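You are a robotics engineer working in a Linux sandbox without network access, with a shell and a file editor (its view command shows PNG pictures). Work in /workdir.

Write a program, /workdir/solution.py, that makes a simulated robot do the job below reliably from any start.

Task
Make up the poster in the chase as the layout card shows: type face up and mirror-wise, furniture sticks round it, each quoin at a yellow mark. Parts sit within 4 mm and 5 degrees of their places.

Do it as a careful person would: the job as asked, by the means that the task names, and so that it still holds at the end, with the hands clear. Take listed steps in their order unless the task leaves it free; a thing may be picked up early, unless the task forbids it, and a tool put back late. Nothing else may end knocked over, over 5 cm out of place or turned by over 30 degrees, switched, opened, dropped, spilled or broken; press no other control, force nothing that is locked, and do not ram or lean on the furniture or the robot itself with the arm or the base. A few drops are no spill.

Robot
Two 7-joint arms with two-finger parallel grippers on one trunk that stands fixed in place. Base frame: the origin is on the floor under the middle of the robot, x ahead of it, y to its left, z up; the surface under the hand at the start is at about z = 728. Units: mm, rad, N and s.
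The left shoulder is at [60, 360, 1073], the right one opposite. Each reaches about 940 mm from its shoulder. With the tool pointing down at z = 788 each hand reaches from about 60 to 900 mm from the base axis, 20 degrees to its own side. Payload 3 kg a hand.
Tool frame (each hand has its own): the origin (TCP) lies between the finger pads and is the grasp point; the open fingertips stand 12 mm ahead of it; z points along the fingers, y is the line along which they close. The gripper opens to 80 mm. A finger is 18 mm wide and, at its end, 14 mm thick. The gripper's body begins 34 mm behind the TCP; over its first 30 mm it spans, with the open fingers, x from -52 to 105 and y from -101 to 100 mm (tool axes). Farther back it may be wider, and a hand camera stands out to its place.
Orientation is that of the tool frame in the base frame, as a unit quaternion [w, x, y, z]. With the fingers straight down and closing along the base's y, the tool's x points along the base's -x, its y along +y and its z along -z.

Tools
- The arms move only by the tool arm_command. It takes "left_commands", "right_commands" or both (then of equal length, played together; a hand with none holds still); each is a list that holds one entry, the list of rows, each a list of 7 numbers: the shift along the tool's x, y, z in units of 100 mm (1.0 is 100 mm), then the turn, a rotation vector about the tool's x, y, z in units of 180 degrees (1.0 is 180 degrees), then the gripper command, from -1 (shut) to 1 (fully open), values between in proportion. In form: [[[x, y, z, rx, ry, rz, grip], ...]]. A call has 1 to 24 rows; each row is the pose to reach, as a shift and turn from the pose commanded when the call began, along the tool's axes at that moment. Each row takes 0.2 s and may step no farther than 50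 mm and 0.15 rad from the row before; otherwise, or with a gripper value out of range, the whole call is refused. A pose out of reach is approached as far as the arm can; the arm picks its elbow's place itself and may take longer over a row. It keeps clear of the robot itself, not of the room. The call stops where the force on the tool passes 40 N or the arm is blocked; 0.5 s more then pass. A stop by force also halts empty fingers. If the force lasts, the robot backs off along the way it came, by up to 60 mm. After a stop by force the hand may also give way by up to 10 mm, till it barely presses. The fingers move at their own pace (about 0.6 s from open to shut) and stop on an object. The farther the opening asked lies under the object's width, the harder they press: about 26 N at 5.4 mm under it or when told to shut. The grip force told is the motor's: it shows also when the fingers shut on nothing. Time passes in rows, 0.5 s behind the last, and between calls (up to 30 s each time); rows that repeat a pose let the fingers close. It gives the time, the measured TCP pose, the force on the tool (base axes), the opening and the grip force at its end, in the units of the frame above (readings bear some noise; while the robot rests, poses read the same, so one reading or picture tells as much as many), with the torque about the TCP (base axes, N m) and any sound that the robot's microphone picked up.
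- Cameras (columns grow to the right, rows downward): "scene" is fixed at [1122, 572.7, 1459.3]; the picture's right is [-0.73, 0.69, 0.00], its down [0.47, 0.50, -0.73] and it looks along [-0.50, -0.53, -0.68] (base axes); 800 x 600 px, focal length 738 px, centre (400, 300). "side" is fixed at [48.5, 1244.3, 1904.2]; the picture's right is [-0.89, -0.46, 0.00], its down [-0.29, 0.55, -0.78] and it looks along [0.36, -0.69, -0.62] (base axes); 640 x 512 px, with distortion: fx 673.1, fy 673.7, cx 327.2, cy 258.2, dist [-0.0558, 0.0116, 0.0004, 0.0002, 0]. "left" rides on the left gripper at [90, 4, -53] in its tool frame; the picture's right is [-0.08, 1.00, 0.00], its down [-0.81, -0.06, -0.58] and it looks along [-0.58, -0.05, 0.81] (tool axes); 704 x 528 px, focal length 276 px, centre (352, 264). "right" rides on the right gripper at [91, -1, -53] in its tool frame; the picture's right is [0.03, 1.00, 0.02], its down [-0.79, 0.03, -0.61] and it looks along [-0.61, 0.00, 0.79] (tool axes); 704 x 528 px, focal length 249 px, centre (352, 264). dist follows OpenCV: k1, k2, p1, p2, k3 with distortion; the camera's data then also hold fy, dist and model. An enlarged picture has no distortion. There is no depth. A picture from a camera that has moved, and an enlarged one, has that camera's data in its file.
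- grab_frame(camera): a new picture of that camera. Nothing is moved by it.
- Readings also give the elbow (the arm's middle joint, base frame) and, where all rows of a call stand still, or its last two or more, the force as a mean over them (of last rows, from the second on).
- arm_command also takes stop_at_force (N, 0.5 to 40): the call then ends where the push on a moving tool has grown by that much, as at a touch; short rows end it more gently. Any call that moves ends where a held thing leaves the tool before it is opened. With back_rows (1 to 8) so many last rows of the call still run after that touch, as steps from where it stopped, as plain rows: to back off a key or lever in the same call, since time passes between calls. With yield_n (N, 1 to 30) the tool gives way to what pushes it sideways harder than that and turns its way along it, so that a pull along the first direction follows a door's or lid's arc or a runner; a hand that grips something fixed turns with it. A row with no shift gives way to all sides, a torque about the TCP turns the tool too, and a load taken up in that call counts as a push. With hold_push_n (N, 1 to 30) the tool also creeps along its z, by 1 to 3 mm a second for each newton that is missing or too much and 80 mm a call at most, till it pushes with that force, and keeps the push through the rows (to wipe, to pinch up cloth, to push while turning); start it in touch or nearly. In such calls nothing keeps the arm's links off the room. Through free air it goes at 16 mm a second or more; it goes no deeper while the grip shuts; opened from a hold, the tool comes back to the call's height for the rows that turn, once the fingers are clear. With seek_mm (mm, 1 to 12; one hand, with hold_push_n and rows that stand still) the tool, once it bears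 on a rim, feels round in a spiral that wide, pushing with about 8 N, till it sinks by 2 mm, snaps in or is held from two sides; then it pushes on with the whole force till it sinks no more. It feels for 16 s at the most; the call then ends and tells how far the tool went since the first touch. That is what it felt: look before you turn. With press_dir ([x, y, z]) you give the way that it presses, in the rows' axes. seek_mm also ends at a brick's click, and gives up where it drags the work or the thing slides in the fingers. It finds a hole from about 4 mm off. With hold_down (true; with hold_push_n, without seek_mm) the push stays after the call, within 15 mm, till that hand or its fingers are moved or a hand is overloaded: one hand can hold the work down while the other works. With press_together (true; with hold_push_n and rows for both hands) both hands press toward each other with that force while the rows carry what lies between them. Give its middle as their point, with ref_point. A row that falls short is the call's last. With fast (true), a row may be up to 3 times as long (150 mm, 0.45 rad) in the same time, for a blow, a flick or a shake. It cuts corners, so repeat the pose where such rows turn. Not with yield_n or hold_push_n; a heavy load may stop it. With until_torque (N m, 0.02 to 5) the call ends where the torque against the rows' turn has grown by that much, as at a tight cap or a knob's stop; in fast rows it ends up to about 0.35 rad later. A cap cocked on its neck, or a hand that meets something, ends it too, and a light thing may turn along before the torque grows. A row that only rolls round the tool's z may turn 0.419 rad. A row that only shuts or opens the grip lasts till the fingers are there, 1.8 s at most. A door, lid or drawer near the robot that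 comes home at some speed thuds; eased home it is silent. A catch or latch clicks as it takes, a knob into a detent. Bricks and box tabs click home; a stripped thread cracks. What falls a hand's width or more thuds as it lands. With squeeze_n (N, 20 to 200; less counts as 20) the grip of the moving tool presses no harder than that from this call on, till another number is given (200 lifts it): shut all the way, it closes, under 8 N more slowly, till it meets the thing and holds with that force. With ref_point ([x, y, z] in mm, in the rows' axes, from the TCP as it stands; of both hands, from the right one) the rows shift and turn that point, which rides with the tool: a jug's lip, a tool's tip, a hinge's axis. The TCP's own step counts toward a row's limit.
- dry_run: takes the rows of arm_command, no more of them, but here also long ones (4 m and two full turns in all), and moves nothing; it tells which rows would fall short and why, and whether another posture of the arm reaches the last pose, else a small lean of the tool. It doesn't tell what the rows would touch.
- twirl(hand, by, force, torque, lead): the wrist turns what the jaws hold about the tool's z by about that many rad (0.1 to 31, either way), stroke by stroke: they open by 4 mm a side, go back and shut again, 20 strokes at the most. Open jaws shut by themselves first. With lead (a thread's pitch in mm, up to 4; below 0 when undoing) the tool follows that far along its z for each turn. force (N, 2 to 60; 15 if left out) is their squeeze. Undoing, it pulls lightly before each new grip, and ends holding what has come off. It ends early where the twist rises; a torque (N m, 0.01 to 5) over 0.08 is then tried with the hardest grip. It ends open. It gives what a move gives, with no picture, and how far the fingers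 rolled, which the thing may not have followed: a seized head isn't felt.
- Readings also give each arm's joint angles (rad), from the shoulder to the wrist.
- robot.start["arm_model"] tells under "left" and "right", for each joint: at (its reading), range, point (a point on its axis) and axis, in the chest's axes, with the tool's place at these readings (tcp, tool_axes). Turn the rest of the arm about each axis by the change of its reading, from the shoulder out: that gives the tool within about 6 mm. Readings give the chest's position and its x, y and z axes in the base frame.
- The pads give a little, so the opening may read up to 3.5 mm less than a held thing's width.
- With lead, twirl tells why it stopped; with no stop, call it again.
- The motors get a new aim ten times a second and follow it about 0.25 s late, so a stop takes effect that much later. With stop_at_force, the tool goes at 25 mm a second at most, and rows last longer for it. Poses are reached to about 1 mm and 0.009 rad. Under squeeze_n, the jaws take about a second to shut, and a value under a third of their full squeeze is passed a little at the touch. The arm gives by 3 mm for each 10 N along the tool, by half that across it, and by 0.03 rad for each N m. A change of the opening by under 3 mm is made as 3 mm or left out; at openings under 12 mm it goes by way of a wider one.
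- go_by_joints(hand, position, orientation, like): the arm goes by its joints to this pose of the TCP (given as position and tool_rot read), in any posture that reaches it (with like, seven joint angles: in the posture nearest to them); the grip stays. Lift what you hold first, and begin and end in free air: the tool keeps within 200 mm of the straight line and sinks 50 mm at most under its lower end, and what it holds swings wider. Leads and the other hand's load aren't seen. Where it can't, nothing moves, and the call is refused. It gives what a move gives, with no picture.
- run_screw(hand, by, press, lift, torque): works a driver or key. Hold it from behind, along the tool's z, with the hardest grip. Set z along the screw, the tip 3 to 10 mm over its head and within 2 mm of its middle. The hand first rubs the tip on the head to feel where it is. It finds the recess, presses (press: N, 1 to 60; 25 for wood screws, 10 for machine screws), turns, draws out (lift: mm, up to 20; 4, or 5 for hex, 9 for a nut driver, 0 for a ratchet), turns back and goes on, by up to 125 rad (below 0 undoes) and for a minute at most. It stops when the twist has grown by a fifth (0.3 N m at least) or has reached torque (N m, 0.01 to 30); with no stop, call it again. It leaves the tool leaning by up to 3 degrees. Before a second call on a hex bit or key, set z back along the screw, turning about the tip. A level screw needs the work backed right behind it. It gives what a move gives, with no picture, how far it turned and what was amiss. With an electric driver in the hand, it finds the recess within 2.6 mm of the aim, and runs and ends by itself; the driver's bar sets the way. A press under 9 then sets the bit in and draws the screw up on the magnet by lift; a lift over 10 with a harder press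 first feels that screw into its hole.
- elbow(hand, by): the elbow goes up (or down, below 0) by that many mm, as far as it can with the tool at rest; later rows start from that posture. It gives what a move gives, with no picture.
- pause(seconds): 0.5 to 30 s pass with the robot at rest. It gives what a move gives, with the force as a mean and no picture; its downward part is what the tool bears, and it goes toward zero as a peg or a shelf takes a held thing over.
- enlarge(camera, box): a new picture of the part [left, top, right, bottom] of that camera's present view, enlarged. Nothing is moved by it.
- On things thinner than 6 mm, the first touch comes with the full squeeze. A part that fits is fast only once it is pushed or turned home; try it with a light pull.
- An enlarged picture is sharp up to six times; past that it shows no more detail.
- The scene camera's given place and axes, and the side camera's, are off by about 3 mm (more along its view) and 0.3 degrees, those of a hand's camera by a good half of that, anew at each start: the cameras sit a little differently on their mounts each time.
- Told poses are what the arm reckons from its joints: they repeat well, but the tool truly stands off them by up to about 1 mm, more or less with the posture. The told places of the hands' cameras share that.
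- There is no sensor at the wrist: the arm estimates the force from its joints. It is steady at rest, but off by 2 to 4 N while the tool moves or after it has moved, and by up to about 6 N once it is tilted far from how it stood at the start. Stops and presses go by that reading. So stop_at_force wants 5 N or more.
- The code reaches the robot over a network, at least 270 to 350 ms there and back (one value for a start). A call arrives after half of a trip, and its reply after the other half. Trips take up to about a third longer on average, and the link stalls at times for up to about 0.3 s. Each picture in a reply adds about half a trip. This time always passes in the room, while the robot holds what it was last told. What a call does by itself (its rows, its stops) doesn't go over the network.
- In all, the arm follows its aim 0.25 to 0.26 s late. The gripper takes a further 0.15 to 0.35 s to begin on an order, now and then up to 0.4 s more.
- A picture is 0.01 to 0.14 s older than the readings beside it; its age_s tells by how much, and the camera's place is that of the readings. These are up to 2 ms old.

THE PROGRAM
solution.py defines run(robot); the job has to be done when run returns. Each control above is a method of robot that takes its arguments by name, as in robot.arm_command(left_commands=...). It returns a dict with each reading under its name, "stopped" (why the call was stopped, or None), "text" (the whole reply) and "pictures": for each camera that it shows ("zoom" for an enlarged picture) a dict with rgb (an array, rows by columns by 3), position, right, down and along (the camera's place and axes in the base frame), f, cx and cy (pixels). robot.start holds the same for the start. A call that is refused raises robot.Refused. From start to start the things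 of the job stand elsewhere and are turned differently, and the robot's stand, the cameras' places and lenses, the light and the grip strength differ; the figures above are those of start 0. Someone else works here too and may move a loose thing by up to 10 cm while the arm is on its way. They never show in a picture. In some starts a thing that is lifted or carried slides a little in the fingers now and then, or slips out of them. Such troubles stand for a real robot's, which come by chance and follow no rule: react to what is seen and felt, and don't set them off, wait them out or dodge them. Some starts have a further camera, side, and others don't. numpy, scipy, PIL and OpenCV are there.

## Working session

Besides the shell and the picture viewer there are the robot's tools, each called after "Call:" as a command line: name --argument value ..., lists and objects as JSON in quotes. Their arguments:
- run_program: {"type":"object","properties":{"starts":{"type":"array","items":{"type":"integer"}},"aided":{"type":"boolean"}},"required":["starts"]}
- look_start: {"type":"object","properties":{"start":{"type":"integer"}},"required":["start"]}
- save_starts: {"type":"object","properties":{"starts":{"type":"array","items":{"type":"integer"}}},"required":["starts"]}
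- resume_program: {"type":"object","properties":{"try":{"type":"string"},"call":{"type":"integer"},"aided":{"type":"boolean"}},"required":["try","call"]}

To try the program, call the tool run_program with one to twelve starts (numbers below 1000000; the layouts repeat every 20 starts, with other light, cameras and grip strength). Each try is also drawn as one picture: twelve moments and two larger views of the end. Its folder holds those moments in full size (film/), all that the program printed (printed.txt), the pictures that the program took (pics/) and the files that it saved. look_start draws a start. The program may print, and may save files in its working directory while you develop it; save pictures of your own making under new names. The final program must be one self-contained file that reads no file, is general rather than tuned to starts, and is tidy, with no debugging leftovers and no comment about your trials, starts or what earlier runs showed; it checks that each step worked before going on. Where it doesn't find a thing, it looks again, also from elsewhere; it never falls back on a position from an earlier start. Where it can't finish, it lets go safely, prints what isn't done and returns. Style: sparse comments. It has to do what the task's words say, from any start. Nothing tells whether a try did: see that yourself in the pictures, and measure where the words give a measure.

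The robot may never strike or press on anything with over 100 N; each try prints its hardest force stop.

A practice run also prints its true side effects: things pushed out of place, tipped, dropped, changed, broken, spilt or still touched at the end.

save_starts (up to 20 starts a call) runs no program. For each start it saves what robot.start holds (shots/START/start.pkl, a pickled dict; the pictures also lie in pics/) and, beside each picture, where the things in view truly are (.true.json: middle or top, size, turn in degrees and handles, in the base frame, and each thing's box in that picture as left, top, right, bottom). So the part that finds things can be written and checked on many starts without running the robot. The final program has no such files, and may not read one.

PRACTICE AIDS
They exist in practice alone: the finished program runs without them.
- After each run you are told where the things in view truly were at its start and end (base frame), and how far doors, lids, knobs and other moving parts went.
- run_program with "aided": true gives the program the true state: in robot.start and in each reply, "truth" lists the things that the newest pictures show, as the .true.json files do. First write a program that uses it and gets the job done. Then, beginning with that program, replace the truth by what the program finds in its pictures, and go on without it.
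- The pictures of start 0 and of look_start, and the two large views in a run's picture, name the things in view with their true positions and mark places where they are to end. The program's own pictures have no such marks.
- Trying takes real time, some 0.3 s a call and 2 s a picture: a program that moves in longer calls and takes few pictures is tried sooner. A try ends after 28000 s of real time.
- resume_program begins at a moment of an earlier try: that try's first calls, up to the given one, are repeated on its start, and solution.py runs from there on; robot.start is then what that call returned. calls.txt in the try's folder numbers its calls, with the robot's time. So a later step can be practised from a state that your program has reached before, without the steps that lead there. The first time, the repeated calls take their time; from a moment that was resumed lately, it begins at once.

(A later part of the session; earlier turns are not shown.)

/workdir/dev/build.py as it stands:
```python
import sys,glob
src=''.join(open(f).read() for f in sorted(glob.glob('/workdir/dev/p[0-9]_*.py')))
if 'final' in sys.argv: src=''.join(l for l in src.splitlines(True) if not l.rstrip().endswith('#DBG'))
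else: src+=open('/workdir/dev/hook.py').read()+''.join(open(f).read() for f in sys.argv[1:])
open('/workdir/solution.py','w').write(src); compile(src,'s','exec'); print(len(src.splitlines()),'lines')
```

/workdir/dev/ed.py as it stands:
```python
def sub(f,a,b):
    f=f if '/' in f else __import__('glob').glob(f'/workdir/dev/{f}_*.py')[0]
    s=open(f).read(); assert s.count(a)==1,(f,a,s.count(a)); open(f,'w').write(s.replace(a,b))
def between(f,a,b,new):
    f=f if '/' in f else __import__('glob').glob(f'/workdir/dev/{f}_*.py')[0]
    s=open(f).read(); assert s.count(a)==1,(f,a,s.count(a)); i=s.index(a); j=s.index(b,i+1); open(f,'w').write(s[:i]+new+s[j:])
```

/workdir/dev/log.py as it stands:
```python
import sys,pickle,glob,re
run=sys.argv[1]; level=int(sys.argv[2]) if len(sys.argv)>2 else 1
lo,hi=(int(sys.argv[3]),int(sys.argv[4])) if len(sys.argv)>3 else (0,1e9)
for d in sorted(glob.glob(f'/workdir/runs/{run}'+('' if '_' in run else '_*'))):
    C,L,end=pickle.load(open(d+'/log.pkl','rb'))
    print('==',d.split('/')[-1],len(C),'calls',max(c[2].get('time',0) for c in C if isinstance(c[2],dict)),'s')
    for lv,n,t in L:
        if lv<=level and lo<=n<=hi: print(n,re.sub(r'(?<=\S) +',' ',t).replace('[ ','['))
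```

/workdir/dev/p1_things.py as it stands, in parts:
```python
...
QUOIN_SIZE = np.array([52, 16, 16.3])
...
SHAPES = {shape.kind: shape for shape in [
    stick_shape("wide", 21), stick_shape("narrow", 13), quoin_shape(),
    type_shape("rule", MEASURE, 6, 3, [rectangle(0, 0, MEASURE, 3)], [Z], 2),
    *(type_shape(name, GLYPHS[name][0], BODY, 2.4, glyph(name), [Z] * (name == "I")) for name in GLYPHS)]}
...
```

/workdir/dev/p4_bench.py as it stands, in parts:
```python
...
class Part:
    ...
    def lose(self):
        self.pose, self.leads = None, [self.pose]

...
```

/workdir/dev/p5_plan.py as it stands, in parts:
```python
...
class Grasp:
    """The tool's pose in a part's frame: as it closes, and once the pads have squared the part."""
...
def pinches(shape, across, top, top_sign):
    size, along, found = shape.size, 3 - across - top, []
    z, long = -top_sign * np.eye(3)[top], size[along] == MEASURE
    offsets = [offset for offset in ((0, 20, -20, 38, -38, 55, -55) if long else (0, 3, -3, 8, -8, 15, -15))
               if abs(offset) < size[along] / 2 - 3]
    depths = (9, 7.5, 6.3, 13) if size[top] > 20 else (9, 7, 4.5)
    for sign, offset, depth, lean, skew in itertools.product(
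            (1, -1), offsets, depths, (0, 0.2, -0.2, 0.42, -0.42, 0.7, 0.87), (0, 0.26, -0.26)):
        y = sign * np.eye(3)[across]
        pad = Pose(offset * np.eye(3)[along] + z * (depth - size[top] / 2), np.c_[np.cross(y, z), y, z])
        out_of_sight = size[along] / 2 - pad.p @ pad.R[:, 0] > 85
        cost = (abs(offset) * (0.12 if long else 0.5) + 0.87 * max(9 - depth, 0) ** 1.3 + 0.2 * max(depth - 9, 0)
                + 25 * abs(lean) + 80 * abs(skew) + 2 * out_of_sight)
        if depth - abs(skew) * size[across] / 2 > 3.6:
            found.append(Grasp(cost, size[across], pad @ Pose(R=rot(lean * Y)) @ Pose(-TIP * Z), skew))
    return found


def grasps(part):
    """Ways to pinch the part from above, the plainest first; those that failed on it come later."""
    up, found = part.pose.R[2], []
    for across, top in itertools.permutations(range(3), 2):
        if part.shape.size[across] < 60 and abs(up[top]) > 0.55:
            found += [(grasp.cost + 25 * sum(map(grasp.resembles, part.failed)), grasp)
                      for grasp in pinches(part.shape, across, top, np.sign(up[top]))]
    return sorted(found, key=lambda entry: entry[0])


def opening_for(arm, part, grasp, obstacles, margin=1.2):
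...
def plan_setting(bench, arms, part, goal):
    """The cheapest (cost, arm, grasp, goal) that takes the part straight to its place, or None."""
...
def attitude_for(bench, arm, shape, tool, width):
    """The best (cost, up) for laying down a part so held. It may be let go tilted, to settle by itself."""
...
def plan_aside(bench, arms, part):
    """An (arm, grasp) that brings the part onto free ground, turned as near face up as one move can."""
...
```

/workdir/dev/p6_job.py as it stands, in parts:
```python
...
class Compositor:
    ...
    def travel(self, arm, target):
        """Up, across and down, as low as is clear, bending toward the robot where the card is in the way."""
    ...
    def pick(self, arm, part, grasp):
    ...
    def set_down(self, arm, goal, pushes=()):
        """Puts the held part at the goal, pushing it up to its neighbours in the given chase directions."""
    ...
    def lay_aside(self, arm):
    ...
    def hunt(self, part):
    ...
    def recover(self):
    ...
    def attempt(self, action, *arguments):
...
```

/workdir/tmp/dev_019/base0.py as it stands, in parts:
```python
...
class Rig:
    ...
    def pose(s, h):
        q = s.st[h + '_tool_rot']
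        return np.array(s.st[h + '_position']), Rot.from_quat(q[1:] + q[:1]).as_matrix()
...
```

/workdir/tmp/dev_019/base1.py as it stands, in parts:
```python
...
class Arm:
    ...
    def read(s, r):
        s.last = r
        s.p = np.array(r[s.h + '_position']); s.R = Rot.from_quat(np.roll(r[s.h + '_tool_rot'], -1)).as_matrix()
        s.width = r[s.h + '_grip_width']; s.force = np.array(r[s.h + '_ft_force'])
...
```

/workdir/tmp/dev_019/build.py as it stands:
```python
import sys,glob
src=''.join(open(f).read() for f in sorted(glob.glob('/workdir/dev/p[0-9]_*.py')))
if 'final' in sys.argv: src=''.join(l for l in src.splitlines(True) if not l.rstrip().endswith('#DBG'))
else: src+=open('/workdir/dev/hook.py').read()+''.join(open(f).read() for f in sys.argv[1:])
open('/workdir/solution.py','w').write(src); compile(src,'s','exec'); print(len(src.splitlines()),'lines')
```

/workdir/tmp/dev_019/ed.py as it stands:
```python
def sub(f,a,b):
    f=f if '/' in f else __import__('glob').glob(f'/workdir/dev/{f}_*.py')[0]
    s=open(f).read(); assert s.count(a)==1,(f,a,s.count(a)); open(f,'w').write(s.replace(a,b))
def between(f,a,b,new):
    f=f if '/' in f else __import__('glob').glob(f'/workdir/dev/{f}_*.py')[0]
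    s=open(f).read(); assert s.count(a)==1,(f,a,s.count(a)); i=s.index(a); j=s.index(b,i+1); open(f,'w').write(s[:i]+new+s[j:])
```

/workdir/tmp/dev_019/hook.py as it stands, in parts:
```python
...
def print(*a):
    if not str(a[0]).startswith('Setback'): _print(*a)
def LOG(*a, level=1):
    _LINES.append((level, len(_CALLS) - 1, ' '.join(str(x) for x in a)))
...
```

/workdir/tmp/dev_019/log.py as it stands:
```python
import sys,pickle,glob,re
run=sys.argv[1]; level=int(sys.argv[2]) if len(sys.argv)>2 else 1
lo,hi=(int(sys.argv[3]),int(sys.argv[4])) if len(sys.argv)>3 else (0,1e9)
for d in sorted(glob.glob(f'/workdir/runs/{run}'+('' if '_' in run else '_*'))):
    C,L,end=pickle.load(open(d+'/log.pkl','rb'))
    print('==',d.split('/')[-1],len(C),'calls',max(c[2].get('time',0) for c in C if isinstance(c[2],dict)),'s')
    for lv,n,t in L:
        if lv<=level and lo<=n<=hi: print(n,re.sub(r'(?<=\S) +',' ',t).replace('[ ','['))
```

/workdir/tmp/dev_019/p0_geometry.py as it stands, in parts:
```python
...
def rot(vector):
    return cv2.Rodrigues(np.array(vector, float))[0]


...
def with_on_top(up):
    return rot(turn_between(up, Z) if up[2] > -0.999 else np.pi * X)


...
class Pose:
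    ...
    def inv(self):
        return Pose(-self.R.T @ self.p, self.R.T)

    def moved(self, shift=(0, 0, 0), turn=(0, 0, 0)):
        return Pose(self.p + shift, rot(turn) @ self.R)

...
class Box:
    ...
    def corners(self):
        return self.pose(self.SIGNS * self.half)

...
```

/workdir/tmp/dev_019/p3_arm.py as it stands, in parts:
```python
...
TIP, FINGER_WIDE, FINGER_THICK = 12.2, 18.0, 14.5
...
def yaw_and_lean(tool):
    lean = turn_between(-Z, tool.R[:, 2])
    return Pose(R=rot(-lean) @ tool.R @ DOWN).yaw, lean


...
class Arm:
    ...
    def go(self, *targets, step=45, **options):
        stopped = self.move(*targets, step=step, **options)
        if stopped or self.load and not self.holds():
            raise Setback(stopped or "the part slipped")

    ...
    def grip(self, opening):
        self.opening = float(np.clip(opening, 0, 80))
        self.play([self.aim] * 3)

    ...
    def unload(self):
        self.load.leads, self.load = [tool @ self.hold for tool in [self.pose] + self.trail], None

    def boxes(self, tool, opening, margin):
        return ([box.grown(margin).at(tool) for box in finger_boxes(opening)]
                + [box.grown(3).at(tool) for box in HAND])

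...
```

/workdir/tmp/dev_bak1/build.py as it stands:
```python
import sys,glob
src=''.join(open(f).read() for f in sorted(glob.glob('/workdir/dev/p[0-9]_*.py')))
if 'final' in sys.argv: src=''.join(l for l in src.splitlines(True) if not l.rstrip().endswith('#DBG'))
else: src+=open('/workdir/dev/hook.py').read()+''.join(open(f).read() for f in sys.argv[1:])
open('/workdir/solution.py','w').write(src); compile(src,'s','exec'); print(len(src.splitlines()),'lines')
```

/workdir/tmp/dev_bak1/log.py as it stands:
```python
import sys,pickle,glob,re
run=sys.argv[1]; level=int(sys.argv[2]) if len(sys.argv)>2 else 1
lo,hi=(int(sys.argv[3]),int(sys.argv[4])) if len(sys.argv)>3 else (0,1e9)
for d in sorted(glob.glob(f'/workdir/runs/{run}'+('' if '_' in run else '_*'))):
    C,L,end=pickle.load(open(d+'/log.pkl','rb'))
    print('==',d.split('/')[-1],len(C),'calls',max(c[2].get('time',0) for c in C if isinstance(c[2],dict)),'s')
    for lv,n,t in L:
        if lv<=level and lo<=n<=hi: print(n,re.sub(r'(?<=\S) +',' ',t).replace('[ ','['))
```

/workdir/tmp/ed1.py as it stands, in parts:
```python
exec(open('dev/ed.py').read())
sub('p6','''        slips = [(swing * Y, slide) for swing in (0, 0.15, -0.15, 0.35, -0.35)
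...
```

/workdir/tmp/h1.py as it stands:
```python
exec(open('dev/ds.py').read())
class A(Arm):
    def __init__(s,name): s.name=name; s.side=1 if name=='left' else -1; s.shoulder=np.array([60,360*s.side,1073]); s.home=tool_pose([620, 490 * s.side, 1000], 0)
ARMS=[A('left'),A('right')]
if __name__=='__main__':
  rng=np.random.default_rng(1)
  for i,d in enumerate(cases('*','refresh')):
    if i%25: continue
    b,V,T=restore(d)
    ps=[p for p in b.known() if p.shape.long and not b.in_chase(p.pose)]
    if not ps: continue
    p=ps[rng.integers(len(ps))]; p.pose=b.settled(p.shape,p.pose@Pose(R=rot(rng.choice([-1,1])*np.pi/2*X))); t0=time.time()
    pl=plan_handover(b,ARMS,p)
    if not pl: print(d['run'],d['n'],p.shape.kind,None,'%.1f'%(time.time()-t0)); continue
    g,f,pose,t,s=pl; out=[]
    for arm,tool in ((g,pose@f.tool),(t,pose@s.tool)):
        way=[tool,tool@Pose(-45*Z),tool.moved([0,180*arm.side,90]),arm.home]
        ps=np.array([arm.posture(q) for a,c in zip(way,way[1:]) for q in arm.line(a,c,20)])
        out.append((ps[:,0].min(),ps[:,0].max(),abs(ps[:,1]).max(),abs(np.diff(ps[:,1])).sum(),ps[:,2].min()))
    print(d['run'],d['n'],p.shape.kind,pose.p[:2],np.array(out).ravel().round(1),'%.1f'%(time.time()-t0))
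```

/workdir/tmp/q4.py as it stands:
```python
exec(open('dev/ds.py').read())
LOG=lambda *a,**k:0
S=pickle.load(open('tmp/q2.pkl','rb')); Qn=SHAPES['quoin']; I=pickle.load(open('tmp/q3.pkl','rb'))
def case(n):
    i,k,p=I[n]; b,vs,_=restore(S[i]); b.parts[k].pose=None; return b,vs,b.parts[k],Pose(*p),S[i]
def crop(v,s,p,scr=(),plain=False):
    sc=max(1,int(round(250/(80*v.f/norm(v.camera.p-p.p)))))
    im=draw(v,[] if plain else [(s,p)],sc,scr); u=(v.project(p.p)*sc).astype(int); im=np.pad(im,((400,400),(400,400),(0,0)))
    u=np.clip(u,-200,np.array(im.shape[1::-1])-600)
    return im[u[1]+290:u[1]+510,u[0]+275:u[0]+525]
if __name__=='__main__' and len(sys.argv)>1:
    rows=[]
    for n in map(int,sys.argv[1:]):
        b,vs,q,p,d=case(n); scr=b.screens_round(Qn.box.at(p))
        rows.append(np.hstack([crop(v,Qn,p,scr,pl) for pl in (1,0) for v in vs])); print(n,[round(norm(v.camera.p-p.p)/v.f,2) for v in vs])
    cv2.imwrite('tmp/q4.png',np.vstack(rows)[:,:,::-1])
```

```bash
cd /workdir && cat > dev/x_quoins2.py <<'E'

_chores=Compositor.chores; _done=[]
def sabotage(s):
    _done.append(1); b=s.bench; rng=np.random.default_rng(int(b.table*100))
    qs=[p for p in b.parts if p.shape.kind=='quoin']; Q=SHAPES['quoin']
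    def turn(q,target):
        Q.uprightness=lambda up:max((t@up)@target for t in Q.symmetries)
        try: arm,g=plan_aside(b,s.arms,q); s.pick(arm,q,g); s.lay_aside(arm)
        finally: del Q.uprightness
    def put(q,slot,drop):
        goal=b.chase@slot.packed@Pose(rng.choice([0,15,-15,35,-35])*X,with_on_top(np.round(q.pose.R[2])))
        _,arm,g,goal=plan_setting(b,s.arms,q,goal); s.pick(arm,q,g)
        if not drop: s.set_down(arm,goal); return q.pose and q.lose()
        tool=(goal@arm.hold.inv()).moved([*rng.normal(0,12,2),rng.uniform(45,70)],[*rng.normal(0,.15,2),rng.normal(0,.3)])
        s.travel(arm,tool); arm.grip(40); arm.unload(); arm.go(arm.aim.moved(40*Z))
    def do(f,q,*a):
        if not q.pose and not any(x.load for x in s.arms): s.tries[s.hunt,q]=1; s.hunt(q)
        if q.pose and not any(x.load for x in s.arms) and not s.attempt(f,q,*a): s.recover()
    modes=[rng.choice(['side','side','bottom','dropside','drop']) for q in qs]; LOG('SABOTAGE',modes)
    for q,m in zip(qs,modes):
        if m!='drop': do(turn,q,Y)
        if m=='bottom': do(turn,q,-Z)
    for q,m,slot in zip(qs,modes,s.slots[-2:]): do(put,q,slot,'drop' in m)
    LOG('SABOTAGED')
Compositor.sabotage=sabotage
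def _ch(s):
    for c in _chores(s):
        if not _done and c[1]==s.fill and c[2].shape.kind=='quoin': yield 1,s.sabotage
        yield c
Compositor.chores=_ch
E
python3 dev/build.py dev/x_quoins2.py
```

```text
1840 lines
```

Call:
run_program --starts '[2215,105,113,106,119,26610,102,110]' --aided true

```text
start 2215: the program ran to its end; ended at 1649 s after 679 calls; force stops 0; side effects: none; picture: runs/034_start2215/film.png
truly, at the start (base frame, mm): wide furniture stick middle [811.0, -91.0, 733.0], turned 123.0 degrees; wide furniture stick middle [558.0, -122.0, 733.0], turned 88.0 degrees; poster letter t middle [464.0, 310.0, 736.0], turned -162.0 degrees; poster letter n middle [643.0, 335.0, 736.0], turned 173.0 degrees; poster letter i middle [563.0, 309.0, 736.0], turned -84.0 degrees; poster letter r middle [506.0, 392.0, 736.0], turned 90.0 degrees; poster letter p middle [704.0, 508.0, 736.0], turned 152.0 degrees; star ornament middle [462.0, 476.0, 736.0], turned -101.0 degrees; poster letter e middle [404.0, 303.0, 736.0], turned -167.0 degrees; poster letter l middle [444.0, 173.0, 736.0], turned -178.0 degrees; poster letter a middle [400.0, 474.0, 736.0], turned 68.0 degrees; poster letter s middle [533.0, -246.0, 736.0], turned -54.0 degrees; thick brass rule middle [472.0, -100.0, 736.0], turned 74.0 degrees; narrow furniture stick middle [715.0, -130.0, 733.0], turned 96.0 degrees; narrow furniture stick middle [624.0, -129.0, 733.0], turned 110.0 degrees; poster quoin middle [416.0, 39.0, 733.0], turned 119.0 degrees
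truly, at the end (base frame, mm): wide furniture stick middle [677.0, 144.0, 739.0], turned 103.0 degrees; wide furniture stick middle [601.0, 209.0, 739.0], turned 13.0 degrees; poster letter t middle [634.0, 191.0, 742.0], turned -77.0 degrees; poster letter n middle [641.0, 161.0, 742.0], turned -77.0 degrees; poster letter i middle [646.0, 137.0, 742.0], turned 103.0 degrees; poster letter r middle [651.0, 114.0, 742.0], turned -77.0 degrees; poster letter p middle [658.0, 84.0, 742.0], turned -77.0 degrees; star ornament middle [587.0, 183.0, 742.0], turned -77.0 degrees; poster letter e middle [592.0, 158.0, 742.0], turned -77.0 degrees; poster letter l middle [598.0, 132.0, 742.0], turned -77.0 degrees; poster letter a middle [605.0, 103.0, 742.0], turned -77.0 degrees; poster letter s middle [611.0, 73.0, 742.0], turned -77.0 degrees; thick brass rule middle [623.0, 132.0, 742.0], turned 103.0 degrees; narrow furniture stick middle [634.0, 57.0, 739.0], turned 12.0 degrees; narrow furniture stick middle [572.0, 121.0, 739.0], turned -77.0 degrees; poster quoin middle [558.0, 118.0, 739.0], turned -78.0 degrees
Not done: foot quoin, right quoin

start 105: the program ran to its end; ended at 1465 s after 595 calls; force stops 0; side effects: none; picture: runs/034_start105/film.png
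truly, at the start (base frame, mm): wide furniture stick middle [612.0, -258.0, 738.0], turned 110.0 degrees; wide furniture stick middle [563.0, -309.0, 738.0], turned 91.0 degrees; poster letter t middle [640.0, 208.0, 742.0], turned 76.0 degrees; poster letter n middle [783.0, 262.0, 742.0], turned -41.0 degrees; poster letter i middle [521.0, 266.0, 742.0], turned 86.0 degrees; poster letter r middle [602.0, 288.0, 742.0], turned 32.0 degrees; poster letter p middle [750.0, 178.0, 742.0], turned -2.0 degrees; star ornament middle [442.0, -241.0, 742.0], turned 20.0 degrees; poster letter e middle [519.0, 422.0, 742.0], turned -126.0 degrees; poster letter l middle [438.0, 326.0, 742.0], turned 114.0 degrees; poster letter a middle [452.0, -164.0, 742.0], turned 66.0 degrees; poster letter s middle [436.0, 234.0, 742.0], turned -92.0 degrees; thick brass rule middle [770.0, 1.0, 742.0], turned -62.0 degrees; narrow furniture stick middle [755.0, -164.0, 738.0], turned 90.0 degrees; narrow furniture stick middle [691.0, -256.0, 738.0], turned 82.0 degrees; poster quoin middle [488.0, 358.0, 739.0], turned 159.0 degrees
truly, at the end (base frame, mm): wide furniture stick middle [658.0, -5.0, 744.0], turned 104.0 degrees; wide furniture stick middle [581.0, 58.0, 744.0], turned -166.0 degrees; poster letter t middle [614.0, 41.0, 748.0], turned -76.0 degrees; poster letter n middle [622.0, 11.0, 748.0], turned -76.0 degrees; poster letter i middle [627.0, -13.0, 748.0], turned -76.0 degrees; poster letter r middle [633.0, -36.0, 748.0], turned -76.0 degrees; poster letter p middle [640.0, -66.0, 748.0], turned -76.0 degrees; star ornament middle [567.0, 32.0, 748.0], turned -76.0 degrees; poster letter e middle [573.0, 7.0, 748.0], turned -76.0 degrees; poster letter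 l middle [579.0, -19.0, 748.0], turned -76.0 degrees; poster letter a middle [586.0, -48.0, 748.0], turned -76.0 degrees; poster letter s middle [594.0, -78.0, 748.0], turned -76.0 degrees; thick brass rule middle [604.0, -19.0, 748.0], turned -76.0 degrees; narrow furniture stick middle [617.0, -94.0, 744.0], turned 14.0 degrees; narrow furniture stick middle [554.0, -31.0, 744.0], turned 104.0 degrees; poster quoin middle [543.0, -49.0, 745.0], turned -76.0 degrees
Not done: foot quoin, right quoin

start 113: the program ran to its end; ended at 1668 s after 675 calls; force stops 0; side effects: none; picture: runs/034_start113/film.png
truly, at the start (base frame, mm): wide furniture stick middle [733.0, -202.0, 737.0], turned -84.0 degrees; wide furniture stick middle [553.0, -229.0, 737.0], turned -95.0 degrees; poster letter t middle [797.0, 164.0, 740.0], turned -46.0 degrees; poster letter n middle [708.0, 430.0, 740.0], turned -83.0 degrees; poster letter i middle [812.0, 253.0, 740.0], turned 1.0 degrees; poster letter r middle [509.0, -333.0, 740.0], turned 83.0 degrees; poster letter p middle [669.0, 319.0, 740.0], turned 136.0 degrees; star ornament middle [504.0, 298.0, 740.0], turned -61.0 degrees; poster letter e middle [603.0, 204.0, 740.0], turned 78.0 degrees; poster letter l middle [576.0, 339.0, 740.0], turned 101.0 degrees; poster letter a middle [725.0, 276.0, 740.0], turned 150.0 degrees; poster letter s middle [509.0, 116.0, 740.0], turned 105.0 degrees; thick brass rule middle [474.0, -176.0, 740.0], turned -75.0 degrees; narrow furniture stick middle [686.0, -253.0, 737.0], turned -92.0 degrees; narrow furniture stick middle [610.0, -189.0, 737.0], turned -97.0 degrees; poster quoin middle [474.0, -29.0, 737.0], turned -101.0 degrees
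truly, at the end (base frame, mm): wide furniture stick middle [740.0, 65.0, 743.0], turned -74.0 degrees; wide furniture stick middle [660.0, 125.0, 743.0], turned 16.0 degrees; poster letter t middle [694.0, 109.0, 746.0], turned -74.0 degrees; poster letter n middle [702.0, 79.0, 746.0], turned -74.0 degrees; poster letter i middle [709.0, 56.0, 746.0], turned 106.0 degrees; poster letter r middle [716.0, 33.0, 746.0], turned -74.0 degrees; poster letter p middle [725.0, 4.0, 746.0], turned -74.0 degrees; star ornament middle [647.0, 98.0, 746.0], turned -74.0 degrees; poster letter e middle [654.0, 73.0, 746.0], turned -74.0 degrees; poster letter l middle [662.0, 48.0, 746.0], turned -74.0 degrees; poster letter a middle [670.0, 20.0, 746.0], turned -74.0 degrees; poster letter s middle [679.0, -10.0, 746.0], turned -73.0 degrees; thick brass rule middle [686.0, 50.0, 746.0], turned -74.0 degrees; narrow furniture stick middle [703.0, -25.0, 743.0], turned 16.0 degrees; narrow furniture stick middle [637.0, 35.0, 743.0], turned -74.0 degrees; poster quoin middle [708.0, -39.0, 743.0], turned -164.0 degrees
Not done: foot quoin, right quoin

start 106: the program ran to its end; ended at 1595 s after 682 calls; force stops 0; side effects: none; picture: runs/034_start106/film.png
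truly, at the start (base frame, mm): wide furniture stick middle [701.0, -196.0, 728.0], turned -80.0 degrees; wide furniture stick middle [591.0, -245.0, 728.0], turned -88.0 degrees; poster letter t middle [559.0, 223.0, 732.0], turned -60.0 degrees; poster letter n middle [541.0, 423.0, 732.0], turned 96.0 degrees; poster letter i middle [776.0, 260.0, 732.0], turned -94.0 degrees; poster letter r middle [850.0, 292.0, 732.0], turned -162.0 degrees; poster letter p middle [680.0, 324.0, 732.0], turned 87.0 degrees; star ornament middle [635.0, 427.0, 732.0], turned -146.0 degrees; poster letter e middle [630.0, 203.0, 732.0], turned 0.0 degrees; poster letter l middle [432.0, 197.0, 732.0], turned -13.0 degrees; poster letter a middle [690.0, 229.0, 732.0], turned -132.0 degrees; poster letter s middle [406.0, -218.0, 732.0], turned -34.0 degrees; thick brass rule middle [496.0, -179.0, 732.0], turned 92.0 degrees; narrow furniture stick middle [551.0, -193.0, 728.0], turned -98.0 degrees; narrow furniture stick middle [633.0, -168.0, 728.0], turned 101.0 degrees; poster quoin middle [387.0, -49.0, 729.0], turned -136.0 degrees
truly, at the end (base frame, mm): wide furniture stick middle [651.0, 36.0, 734.0], turned -94.0 degrees; wide furniture stick middle [597.0, 121.0, 734.0], turned 176.0 degrees; poster letter t middle [623.0, 94.0, 738.0], turned -94.0 degrees; poster letter n middle [621.0, 63.0, 738.0], turned -94.0 degrees; poster letter i middle [619.0, 39.0, 738.0], turned 86.0 degrees; poster letter r middle [617.0, 15.0, 738.0], turned -94.0 degrees; poster letter p middle [615.0, -15.0, 738.0], turned -94.0 degrees; star ornament middle [575.0, 100.0, 738.0], turned -94.0 degrees; poster letter e middle [574.0, 74.0, 738.0], turned -94.0 degrees; poster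 letter l middle [572.0, 48.0, 738.0], turned -94.0 degrees; poster letter a middle [570.0, 19.0, 738.0], turned -94.0 degrees; poster letter s middle [567.0, -12.0, 738.0], turned -94.0 degrees; thick brass rule middle [595.0, 41.0, 738.0], turned -94.0 degrees; narrow furniture stick middle [544.0, 44.0, 734.0], turned -94.0 degrees; narrow furniture stick middle [584.0, -35.0, 734.0], turned -4.0 degrees; poster quoin middle [584.0, -51.0, 735.0], turned 176.0 degrees
Not done: foot quoin

start 119: the program ran to its end; ended at 1065 s after 464 calls; force stops 0; side effects: none; picture: runs/034_start119/film.png
truly, at the start (base frame, mm): wide furniture stick middle [506.0, -236.0, 743.0], turned -91.0 degrees; wide furniture stick middle [636.0, -299.0, 743.0], turned -98.0 degrees; poster letter t middle [610.0, 205.0, 747.0], turned 110.0 degrees; poster letter n middle [667.0, 342.0, 747.0], turned -129.0 degrees; poster letter i middle [421.0, -280.0, 747.0], turned -3.0 degrees; poster letter r middle [523.0, 340.0, 747.0], turned 90.0 degrees; poster letter p middle [449.0, 351.0, 747.0], turned -106.0 degrees; star ornament middle [448.0, -88.0, 747.0], turned 62.0 degrees; poster letter e middle [651.0, 151.0, 747.0], turned 96.0 degrees; poster letter l middle [730.0, 202.0, 747.0], turned -30.0 degrees; poster letter a middle [497.0, 169.0, 747.0], turned 75.0 degrees; poster letter s middle [559.0, 263.0, 747.0], turned 26.0 degrees; thick brass rule middle [587.0, -292.0, 747.0], turned -109.0 degrees; narrow furniture stick middle [545.0, -297.0, 743.0], turned -105.0 degrees; narrow furniture stick middle [690.0, -325.0, 743.0], turned -77.0 degrees; poster quoin middle [468.0, 242.0, 743.0], turned 66.0 degrees
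truly, at the end (base frame, mm): wide furniture stick middle [519.0, 79.0, 749.0], turned 28.0 degrees; wide furniture stick middle [610.0, 36.0, 749.0], turned 118.0 degrees; poster letter t middle [556.0, 70.0, 753.0], turned -62.0 degrees; poster letter n middle [570.0, 43.0, 753.0], turned -62.0 degrees; poster letter i middle [582.0, 21.0, 753.0], turned -62.0 degrees; poster letter r middle [593.0, 0.0, 753.0], turned -62.0 degrees; poster letter p middle [607.0, -27.0, 753.0], turned -62.0 degrees; star ornament middle [512.0, 50.0, 753.0], turned -62.0 degrees; poster letter e middle [524.0, 27.0, 753.0], turned -62.0 degrees; poster letter l middle [536.0, 4.0, 753.0], turned -62.0 degrees; poster letter a middle [550.0, -22.0, 753.0], turned -62.0 degrees; poster letter s middle [564.0, -50.0, 753.0], turned -62.0 degrees; thick brass rule middle [560.0, 10.0, 753.0], turned -62.0 degrees; narrow furniture stick middle [515.0, -14.0, 749.0], turned -62.0 degrees; narrow furniture stick middle [590.0, -60.0, 749.0], turned 28.0 degrees; poster quoin middle [501.0, -21.0, 749.0], turned 118.0 degrees
The forme is made up.

start 26610: the program ran to its end; ended at 1401 s after 573 calls; force stops 0; side effects: none; picture: runs/034_start26610/film.png
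truly, at the start (base frame, mm): wide furniture stick middle [734.0, -128.0, 732.0], turned -83.0 degrees; wide furniture stick middle [650.0, -173.0, 732.0], turned -113.0 degrees; poster letter t middle [554.0, -355.0, 736.0], turned 154.0 degrees; poster letter n middle [460.0, 255.0, 736.0], turned -116.0 degrees; poster letter i middle [717.0, 269.0, 736.0], turned 51.0 degrees; poster letter r middle [562.0, 319.0, 736.0], turned 61.0 degrees; poster letter p middle [589.0, 428.0, 736.0], turned -9.0 degrees; star ornament middle [552.0, 247.0, 736.0], turned 68.0 degrees; poster letter e middle [457.0, 315.0, 736.0], turned 2.0 degrees; poster letter l middle [648.0, 202.0, 736.0], turned 65.0 degrees; poster letter a middle [466.0, 459.0, 736.0], turned -11.0 degrees; poster letter s middle [444.0, 25.0, 736.0], turned -13.0 degrees; thick brass rule middle [595.0, -188.0, 736.0], turned -94.0 degrees; narrow furniture stick middle [542.0, -232.0, 732.0], turned -90.0 degrees; narrow furniture stick middle [425.0, -199.0, 732.0], turned -92.0 degrees; poster quoin middle [417.0, -66.0, 733.0], turned -157.0 degrees
truly, at the end (base frame, mm): wide furniture stick middle [654.0, 43.0, 738.0], turned 87.0 degrees; wide furniture stick middle [599.0, 126.0, 738.0], turned -3.0 degrees; poster letter t middle [626.0, 100.0, 742.0], turned -93.0 degrees; poster letter n middle [624.0, 69.0, 742.0], turned -93.0 degrees; poster letter i middle [623.0, 44.0, 742.0], turned -93.0 degrees; poster letter r middle [621.0, 21.0, 742.0], turned -93.0 degrees; poster letter p middle [620.0, -10.0, 742.0], turned -93.0 degrees; star ornament middle [578.0, 105.0, 742.0], turned -93.0 degrees; poster letter e middle [577.0, 79.0, 742.0], turned -93.0 degrees; poster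 letter l middle [575.0, 53.0, 742.0], turned -93.0 degrees; poster letter a middle [573.0, 23.0, 742.0], turned -93.0 degrees; poster letter s middle [572.0, -7.0, 742.0], turned -93.0 degrees; thick brass rule middle [599.0, 46.0, 742.0], turned -93.0 degrees; narrow furniture stick middle [589.0, -29.0, 738.0], turned 177.0 degrees; narrow furniture stick middle [547.0, 49.0, 738.0], turned -93.0 degrees; poster quoin middle [589.0, -44.0, 739.0], turned -3.0 degrees
Not done: foot quoin

start 102: the program ran to its end; ended at 1610 s after 676 calls; force stops 0; side effects: none; picture: runs/034_start102/film.png
truly, at the start (base frame, mm): wide furniture stick middle [520.0, -302.0, 740.0], turned -94.0 degrees; wide furniture stick middle [605.0, -319.0, 740.0], turned -131.0 degrees; poster letter t middle [775.0, -133.0, 743.0], turned -63.0 degrees; poster letter n middle [481.0, 4.0, 743.0], turned 47.0 degrees; poster letter i middle [474.0, 108.0, 743.0], turned -71.0 degrees; poster letter r middle [704.0, 173.0, 743.0], turned 106.0 degrees; poster letter p middle [598.0, 271.0, 743.0], turned 172.0 degrees; star ornament middle [680.0, 61.0, 743.0], turned 160.0 degrees; poster letter e middle [595.0, 58.0, 743.0], turned -108.0 degrees; poster letter l middle [786.0, -59.0, 743.0], turned -43.0 degrees; poster letter a middle [556.0, 122.0, 743.0], turned 96.0 degrees; poster letter s middle [694.0, 235.0, 743.0], turned -94.0 degrees; thick brass rule middle [695.0, -321.0, 743.0], turned 88.0 degrees; narrow furniture stick middle [802.0, -283.0, 740.0], turned -128.0 degrees; narrow furniture stick middle [606.0, -461.0, 740.0], turned -1.0 degrees; poster quoin middle [488.0, -103.0, 740.0], turned 99.0 degrees
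truly, at the end (base frame, mm): wide furniture stick middle [629.0, -13.0, 746.0], turned 2.0 degrees; wide furniture stick middle [693.0, -90.0, 746.0], turned -88.0 degrees; poster letter t middle [659.0, -37.0, 749.0], turned -88.0 degrees; poster letter n middle [660.0, -68.0, 749.0], turned -88.0 degrees; poster letter i middle [661.0, -92.0, 749.0], turned -88.0 degrees; poster letter r middle [662.0, -116.0, 749.0], turned -88.0 degrees; poster letter p middle [663.0, -146.0, 749.0], turned -88.0 degrees; star ornament middle [611.0, -36.0, 749.0], turned -88.0 degrees; poster letter e middle [612.0, -61.0, 749.0], turned -88.0 degrees; poster letter l middle [613.0, -88.0, 749.0], turned -88.0 degrees; poster letter a middle [614.0, -117.0, 749.0], turned -88.0 degrees; poster letter s middle [615.0, -148.0, 749.0], turned -88.0 degrees; thick brass rule middle [637.0, -92.0, 749.0], turned -88.0 degrees; narrow furniture stick middle [635.0, -169.0, 746.0], turned -178.0 degrees; narrow furniture stick middle [586.0, -94.0, 746.0], turned -88.0 degrees; poster quoin middle [569.0, -62.0, 746.0], turned -88.0 degrees
Not done: foot quoin

start 110: the program ran to its end; ended at 1621 s after 666 calls; force stops 0; side effects: none; picture: runs/034_start110/film.png
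truly, at the start (base frame, mm): wide furniture stick middle [734.0, -128.0, 741.0], turned -83.0 degrees; wide furniture stick middle [650.0, -174.0, 741.0], turned -113.0 degrees; poster letter t middle [554.0, -355.0, 744.0], turned 154.0 degrees; poster letter n middle [460.0, 254.0, 744.0], turned -116.0 degrees; poster letter i middle [717.0, 268.0, 744.0], turned 51.0 degrees; poster letter r middle [563.0, 319.0, 744.0], turned 61.0 degrees; poster letter p middle [589.0, 428.0, 744.0], turned -9.0 degrees; star ornament middle [552.0, 247.0, 744.0], turned 68.0 degrees; poster letter e middle [457.0, 315.0, 744.0], turned 2.0 degrees; poster letter l middle [649.0, 202.0, 744.0], turned 65.0 degrees; poster letter a middle [466.0, 459.0, 744.0], turned -11.0 degrees; poster letter s middle [444.0, 25.0, 744.0], turned -13.0 degrees; thick brass rule middle [595.0, -188.0, 744.0], turned -94.0 degrees; narrow furniture stick middle [542.0, -232.0, 741.0], turned -90.0 degrees; narrow furniture stick middle [425.0, -199.0, 741.0], turned -92.0 degrees; poster quoin middle [417.0, -66.0, 741.0], turned -157.0 degrees
truly, at the end (base frame, mm): wide furniture stick middle [654.0, 43.0, 747.0], turned -93.0 degrees; wide furniture stick middle [599.0, 126.0, 747.0], turned -3.0 degrees; poster letter t middle [626.0, 100.0, 750.0], turned -93.0 degrees; poster letter n middle [624.0, 69.0, 750.0], turned -93.0 degrees; poster letter i middle [623.0, 44.0, 750.0], turned -93.0 degrees; poster letter r middle [621.0, 21.0, 750.0], turned -93.0 degrees; poster letter p middle [620.0, -10.0, 750.0], turned -93.0 degrees; star ornament middle [578.0, 105.0, 750.0], turned -93.0 degrees; poster letter e middle [577.0, 79.0, 750.0], turned -93.0 degrees; poster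 letter l middle [575.0, 53.0, 750.0], turned -93.0 degrees; poster letter a middle [573.0, 23.0, 750.0], turned -93.0 degrees; poster letter s middle [572.0, -8.0, 750.0], turned -93.0 degrees; thick brass rule middle [599.0, 46.0, 750.0], turned -93.0 degrees; narrow furniture stick middle [589.0, -30.0, 747.0], turned 177.0 degrees; narrow furniture stick middle [547.0, 49.0, 747.0], turned -93.0 degrees; poster quoin middle [575.0, -44.0, 747.0], turned 177.0 degrees
Not done: foot quoin, right quoin
```

```bash
cd /workdir && for r in 106 26610 102 2215; do echo == $r; python3 dev/log.py 034_start$r 1 | cut -c1-130 | sed -n '/SABOTAGE /p;/SABOTAGED/,$p' | head -24; done; for r in 105 113 119 110; do python3 dev/log.py 034_start$r 1 | grep "SABOTAGE "; done
```

```text
== 106
471 SABOTAGE [np.str_('side'), np.str_('drop')]
518 SABOTAGED
518 CHORE hunt ['quoin'] 1
524    found 1 ('1.08', array([529.34, 58.76, 13.9 ]), array([-0., 0., 1.]))
524    refresh I [0.64 0.64] 0.56 [0.16 -0.11 0.23]
524    refresh R [0.68 0.68] 0.65 [0.2 -0.13 0.29]
524    refresh L [0.69 0.71] 0.52 [-0.38 -0.22 0.55]
524 CHORE hunt ['quoin'] 1
530    found 1 ('1.00', array([550.29, -52.19, 30.11]), array([0., 0., 1.]))
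530    refresh rule [0.67 0.67] 0.55 [0.17 -0.33 0.24]
530 CHORE rearrange ['quoin'] 1
532    refresh P [0.54 0.53] 0.82 [1.68 1. 0.15]
537 CHORE lay_aside ['right'] 1
537    aside quoin [0. 0. 1.] [420. -20. 728.63]
546 SETBACK no way to take hold of the quoin
547 CHORE hunt ['quoin'] 1
553    found 1 ('1.07', array([529.23, 58.83, 13.94]), array([0., 0., 1.]))
553    refresh rule [0.71 0.72] 0.65 [-0.24 0.29 0.71]
553    refresh I [0.65 0.66] 0.46 [0.02 0.02 0.17]
553    refresh R [0.7 0.7] 0.50 [-0.03 -0.15 0.28]
553 CHORE inspect [] 5
559 CHORE fill ['foot quoin'] 2
559 SETBACK no way to take hold of the quoin
559 CHORE hunt ['quoin'] 1
== 26610
338 SABOTAGE [np.str_('side'), np.str_('drop')]
392 SABOTAGED
392 CHORE hunt ['quoin'] 1
398    found 1 ('0.79', array([529.9 , 12.65, 13.79]), array([-0., 1., 0.]))
398    refresh rule [0.68 0.71] 0.61 [0.14 0.2 0.56]
398    refresh I [0.7 0.71] 0.60 [0.6 -0.26 -0.15]
398    refresh R [0.71 0.72] 0.54 [0.13 -0.12 -0.18]
398    refresh P [0.62 0.63] 0.46 [-0.52 -0.29 0.2 ]
398 CHORE hunt ['quoin'] 1
404    found 1 ('0.99', array([575.56, -44.9 , 24.21]), array([0.01, -0.72, 0.7 ]))
404    refresh rule [0.7 0.69] 0.54 [0.04 -0.25 0.16]
404 CHORE rearrange ['quoin'] 1
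411 CHORE lay_aside ['right'] 1
411    aside quoin [0. 0. 1.] [540. -140. 732.53]
420 SETBACK no way to take hold of the quoin
421 CHORE hunt ['quoin'] 1
427    found 1 ('0.79', array([529.92, 12.73, 13.75]), array([-0., -1., -0.]))
427    refresh I [0.67 0.67] 0.48 [0.37 -0. 0.01]
427    refresh R [0.72 0.71] 0.64 [0.92 0.13 -0.06]
427    refresh P [0.67 0.65] 0.61 [0.78 -0.02 0.17]
427 CHORE inspect [] 2
433    refresh quoin [0.54 0.55] 0.51 [0.18 0.22 0.31]
433 CHORE nudge ['foot stick', 'narrow'] 1
438    slide narrow [1.53 -0.09 0. ] press 0 short -0.2 [0.02 0.35 -0. ]
== 102
434 SABOTAGE [np.str_('side'), np.str_('dropside')]
497 SABOTAGED
497 CHORE hunt ['quoin'] 1
503    found 1 ('0.79', array([569.62, -61.6 , 13.31]), array([0., -1., -0.]))
503    refresh rule [0.69 0.69] 0.64 [-0.25 -0.2 0.64]
503    refresh I [0.68 0.69] 0.61 [0.39 -0.11 -0.01]
503    refresh E [0.71 0.72] 0.51 [0.16 -0.13 0.36]
503    refresh L [0.69 0.72] 0.45 [0.09 -0.28 0.11]
503 CHORE hunt ['quoin'] 1
509    found 1 ('1.02', array([488.93, -344.73, 7.68]), array([0., -1., 0.]))
509 CHORE rearrange ['quoin'] 1
509 SETBACK no way to take hold of the quoin
509 CHORE hunt ['quoin'] 1
515    found 1 ('0.81', array([569.71, -61.61, 13.3 ]), array([0., -1., -0.]))
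515    refresh rule [0.69 0.69] 0.66 [-0.01 -0.1 0.64]
515    refresh I [0.68 0.7 ] 0.46 [-0.02 -0.06 0.01]
515 CHORE inspect [] 4
521 CHORE rearrange ['quoin'] 2
521 SETBACK no way to take hold of the quoin
521 CHORE hunt ['quoin'] 1
527    found 1 ('0.78', array([569.56, -61.61, 13.31]), array([0., -1., -0.]))
527    refresh rule [0.7 0.67] 0.64 [0.04 0.08 0.64]
527    refresh I [0.7 0.71] 0.45 [0.29 -0.09 0.05]
527    refresh E [0.71 0.71] 0.51 [-0.22 -0.04 0.39]
== 2215
430 SABOTAGE [np.str_('bottom'), np.str_('side')]
532 SABOTAGED
532 CHORE hunt ['quoin'] 1
538    found 1 ('0.87', array([557.29, 117.76, 13.23]), array([0., -1., 0.]))
538    refresh narrow [0.69 0.7 ] 0.53 [-0.42 -0.02 0.73]
538    refresh rule [0.71 0.71] 0.61 [0.33 0.36 0.59]
538    refresh T [0.72 0.72] 0.66 [0.25 -0.12 0.18]
538    refresh I [0.68 0.71] 0.52 [-0.28 -0.31 -0.05]
538    refresh R [0.63 0.63] 0.53 [0. -0.54 0.08]
538    refresh P [0.71 0.71] 0.64 [0.28 -0.64 0.1 ]
538 CHORE hunt ['quoin'] 1
544    found 1 ('0.88', array([653.18, 45.39, 12.84]), array([-0., -1., -0.]))
544    refresh rule [0.66 0.69] 0.60 [0.45 0.07 0.2 ]
544 CHORE rearrange ['quoin'] 1
544 SETBACK no way to take hold of the quoin
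544 CHORE hunt ['quoin'] 1
550    found 1 ('0.87', array([557.26, 117.81, 13.24]), array([-0., -1., -0.]))
550    refresh narrow [0.7 0.72] 0.57 [-0.43 0.33 0.84]
550    refresh rule [0.66 0.66] 0.56 [-0.42 0.01 0.6 ]
550    refresh I [0.67 0.68] 0.48 [-0.27 -0.06 -0.1 ]
550    refresh R [0.63 0.63] 0.49 [-0.2 -0.22 -0.01]
550    refresh P [0.7 0.7] 0.60 [-0.19 -0.13 0.11]
550 CHORE inspect [] 5
556    refresh quoin [0.58 0.6 ] 0.56 [0.21 0.24 0.12]
331 SABOTAGE [np.str_('bottom'), np.str_('side')]
351 SABOTAGE [np.str_('side'), np.str_('side')]
365 SABOTAGE [np.str_('drop'), np.str_('drop')]
344 SABOTAGE [np.str_('bottom'), np.str_('side')]
```

```bash
cd /workdir && python3 - <<'E'
exec(open('dev/ed.py').read())
sub('p5','''            found.append(Grasp(cost, size[across], pad @ Pose(R=rot(lean * Y)) @ Pose(-TIP * Z), skew))
    return found
''','''            found.append(Grasp(cost, size[across], pad @ Pose(R=rot(lean * Y)) @ Pose(-TIP * Z), skew))
    return found + (corner_pinches(z) if shape.kind == "quoin" and across == 0 else [])


def corner_pinches(down):
    """For a quoin in its channel, where only a corner of each fingertip gets at its ends."""
    found, height = [], np.abs(down) @ QUOIN_SIZE
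    for y, lean, span, aside in itertools.product((X, -X), (0.7, 0.55, 0.42, -0.42), (13, 12, 10.5), (0, 0.8, -0.8)):
        bite = span * abs(np.sin(2 * lean)) / 2
        corner = Pose([aside - np.sign(lean) * span * np.cos(2 * lean) / 2, 0, bite - height / 2], rot(lean * Y))
        tool = Pose(R=np.c_[np.cross(y, down), y, down]) @ corner @ Pose([np.sign(lean) * FINGER_WIDE / 2, 0, -TIP])
        found.append(Grasp(100 - 5 * bite + abs(aside), QUOIN_SIZE[0], tool, 0))
    return found
''')
E
cat > tmp/q11.py <<'E'
__name__='x'; exec(open('tmp/h1.py').read()); exec(open('tmp/q4.py').read())
for n in (9,20,35,38,63,66,81,84):
    b,vs,q,p,d=case(n); q.pose=p
    for o in b.parts:
        if o.pose and o.pose.p[2]>b.table+40: o.pose=None
    for j in range(4):
        q.pose=p@Pose(R=rot(j*np.pi/2*X)); t0=time.time(); pl=plan_aside(b,ARMS,q)
        if not pl: print(n,j,None); continue
        a,g=pl; t=q.pose@g.tool
        print(n,j,b.chase.inv()(p.p).round(),q.pose.R[2].round(),a.name,'cost %.0f'%g.cost,yaw_and_lean(t)[1]@b.chase.R,'low %.1f'%(a.boxes(t,52,0)[0].corners()[:,2].min()-p.p[2]-8),attitude_for(b,a,Qn,g.tool,52),'%.1fs'%(time.time()-t0))
E
python3 tmp/q11.py | sed 's/np.float64//;s/array//'
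```

```text
9 0 [92.  9.  8.] [ 0.  1. -0.] right cost 71 [ 0.7  0.  -0. ] low -5.9 ((300.0), ([0., 1., 0.])) 2.6s
9 1 [92.  9.  8.] [ 0. -0. -1.] right cost 71 [ 0.7  0.  -0. ] low -5.8 ((600.0), ([ 0.,  0., -1.])) 2.8s
9 2 [92.  9.  8.] [ 0. -1.  0.] right cost 71 [ 0.7  0.  -0. ] low -5.9 ((300.0), ([ 0., -1.,  0.])) 2.9s
9 3 [92.  9.  8.] [0. 0. 1.] right cost 71 [ 0.7  0.  -0. ] low -5.8 ((0.0), ([0., 0., 1.])) 1.8s
20 0 [77.  9.  8.] [-0.  1. -0.] right cost 77 [-0.55  0.01  0.  ] low -4.7 ((300.0), ([0., 1., 0.])) 2.7s
20 1 [77.  9.  8.] [-0. -0. -1.] right cost 77 [-0.55  0.01  0.  ] low -4.5 ((600.0), ([ 0.,  0., -1.])) 2.8s
20 2 [77.  9.  8.] [-0. -1.  0.] right cost 77 [-0.55  0.01  0.  ] low -4.7 ((300.0), ([ 0., -1.,  0.])) 3.2s
20 3 [77.  9.  8.] [-0.  0.  1.] right cost 77 [-0.55  0.01  0.  ] low -4.5 ((0.0), ([0., 0., 1.])) 2.0s
35 0 [93.  9.  8.] [ 0. -1. -0.] left cost 71 [ 0.7  0.  -0. ] low -5.9 ((300.0), ([ 0., -1.,  0.])) 3.0s
35 1 [93.  9.  8.] [ 0. -0.  1.] left cost 69 [ 0.7  0.  -0. ] low -6.3 ((0.0), ([0., 0., 1.])) 1.7s
35 2 [93.  9.  8.] [0. 1. 0.] left cost 81 [ 0.42  0.   -0.  ] low -3.9 ((25.2), ([0.  , 0.41, 0.91])) 1.6s
35 3 [93.  9.  8.] [ 0.  0. -1.] left cost 81 [ 0.42  0.   -0.  ] low -3.8 ((325.2), ([ 0.  ,  0.91, -0.41])) 2.6s
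38 0 [183.  57.   8.] [-0.  1. -0.] right cost 81 [-0.    0.42 -0.  ] low -3.9 ((25.2), ([0.  , 0.41, 0.91])) 1.6s
38 1 [183.  57.   8.] [-0. -0. -1.] right cost 78 [-0.    0.42 -0.  ] low -4.3 ((325.2), ([ 0.  ,  0.91, -0.41])) 2.5s
38 2 [183.  57.   8.] [-0. -1.  0.] right cost 68 [-0.   0.7 -0. ] low -6.4 ((300.0), ([ 0., -1.,  0.])) 2.5s
38 3 [183.  57.   8.] [-0.  0.  1.] right cost 68 [-0.   0.7 -0. ] low -6.3 ((0.0), ([0., 0., 1.])) 1.6s
63 0 [92.  9.  8.] [-0.  1. -0.] left cost 74 [ 0.7   0.01 -0.  ] low -5.2 ((300.0), ([0., 1., 0.])) 2.8s
63 1 [92.  9.  8.] [-0. -0. -1.] right cost 73 [-0.55 -0.01  0.  ] low -5.2 ((600.0), ([ 0.,  0., -1.])) 2.9s
63 2 [92.  9.  8.] [-0. -1.  0.] left cost 74 [ 0.7   0.01 -0.  ] low -5.2 ((300.0), ([ 0., -1.,  0.])) 3.2s
63 3 [92.  9.  8.] [-0.  0.  1.] right cost 73 [-0.55 -0.01  0.  ] low -5.2 ((0.0), ([0., 0., 1.])) 1.8s
66 0 [182.  86.   8.] [ 0. -1.  0.] right cost 69 [-0.   0.7 -0. ] low -6.4 ((300.0), ([ 0., -1.,  0.])) 2.9s
66 1 [182.  86.   8.] [0. 0. 1.] right cost 69 [-0.   0.7 -0. ] low -6.3 ((0.0), ([0., 0., 1.])) 1.8s
66 2 [182.  86.   8.] [ 0.  1. -0.] right cost 81 [-0.    0.42 -0.  ] low -3.9 ((25.2), ([0.  , 0.41, 0.91])) 1.9s
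66 3 [182.  86.   8.] [ 0. -0. -1.] right cost 81 [-0.    0.42 -0.  ] low -3.8 ((325.2), ([ 0.  ,  0.91, -0.41])) 2.9s
81 0 [107.   9.   8.] [-0.  1. -0.] left cost 81 [ 0.42 -0.   -0.  ] low -3.9 ((25.2), ([0.  , 0.41, 0.91])) 1.7s
81 1 [107.   9.   8.] [-0. -0. -1.] left cost 81 [ 0.42 -0.   -0.  ] low -3.8 ((325.2), ([ 0.  ,  0.91, -0.41])) 2.5s
81 2 [107.   9.   8.] [-0. -1.  0.] left cost 71 [-0.55  0.    0.  ] low -5.8 ((300.0), ([ 0., -1.,  0.])) 2.6s
81 3 [107.   9.   8.] [-0.  0.  1.] right cost 69 [ 0.7 -0.  -0. ] low -6.3 ((0.0), ([0., 0., 1.])) 1.6s
84 0 [183.  56.   8.] [-0.  1. -0.] right cost 81 [ 0.    0.42 -0.  ] low -3.9 ((25.2), ([0.  , 0.41, 0.91])) 1.9s
84 1 [183.  56.   8.] [-0. -0. -1.] right cost 78 [ 0.    0.42 -0.  ] low -4.3 ((325.2), ([ 0.  ,  0.91, -0.41])) 2.9s
84 2 [183.  56.   8.] [-0. -1.  0.] right cost 70 [ 0.01  0.7  -0.  ] low -5.9 ((300.0), ([ 0., -1.,  0.])) 2.9s
84 3 [183.  56.   8.] [-0.  0.  1.] right cost 68 [ 0.01  0.7  -0.  ] low -6.3 ((0.0), ([0., 0., 1.])) 1.9s
```

```bash
cd /workdir && python3 - <<'E'
exec(open('dev/ed.py').read())
sub('p5','Grasp(100 - 5 * bite + abs(aside),','Grasp(1300 - 140 * bite + abs(aside),')
sub('p5','"""For a quoin in its channel, where only','"""The last resort for a quoin in its channel, where only')
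E
python3 dev/build.py dev/x_quoins2.py
```

```text
1851 lines
```

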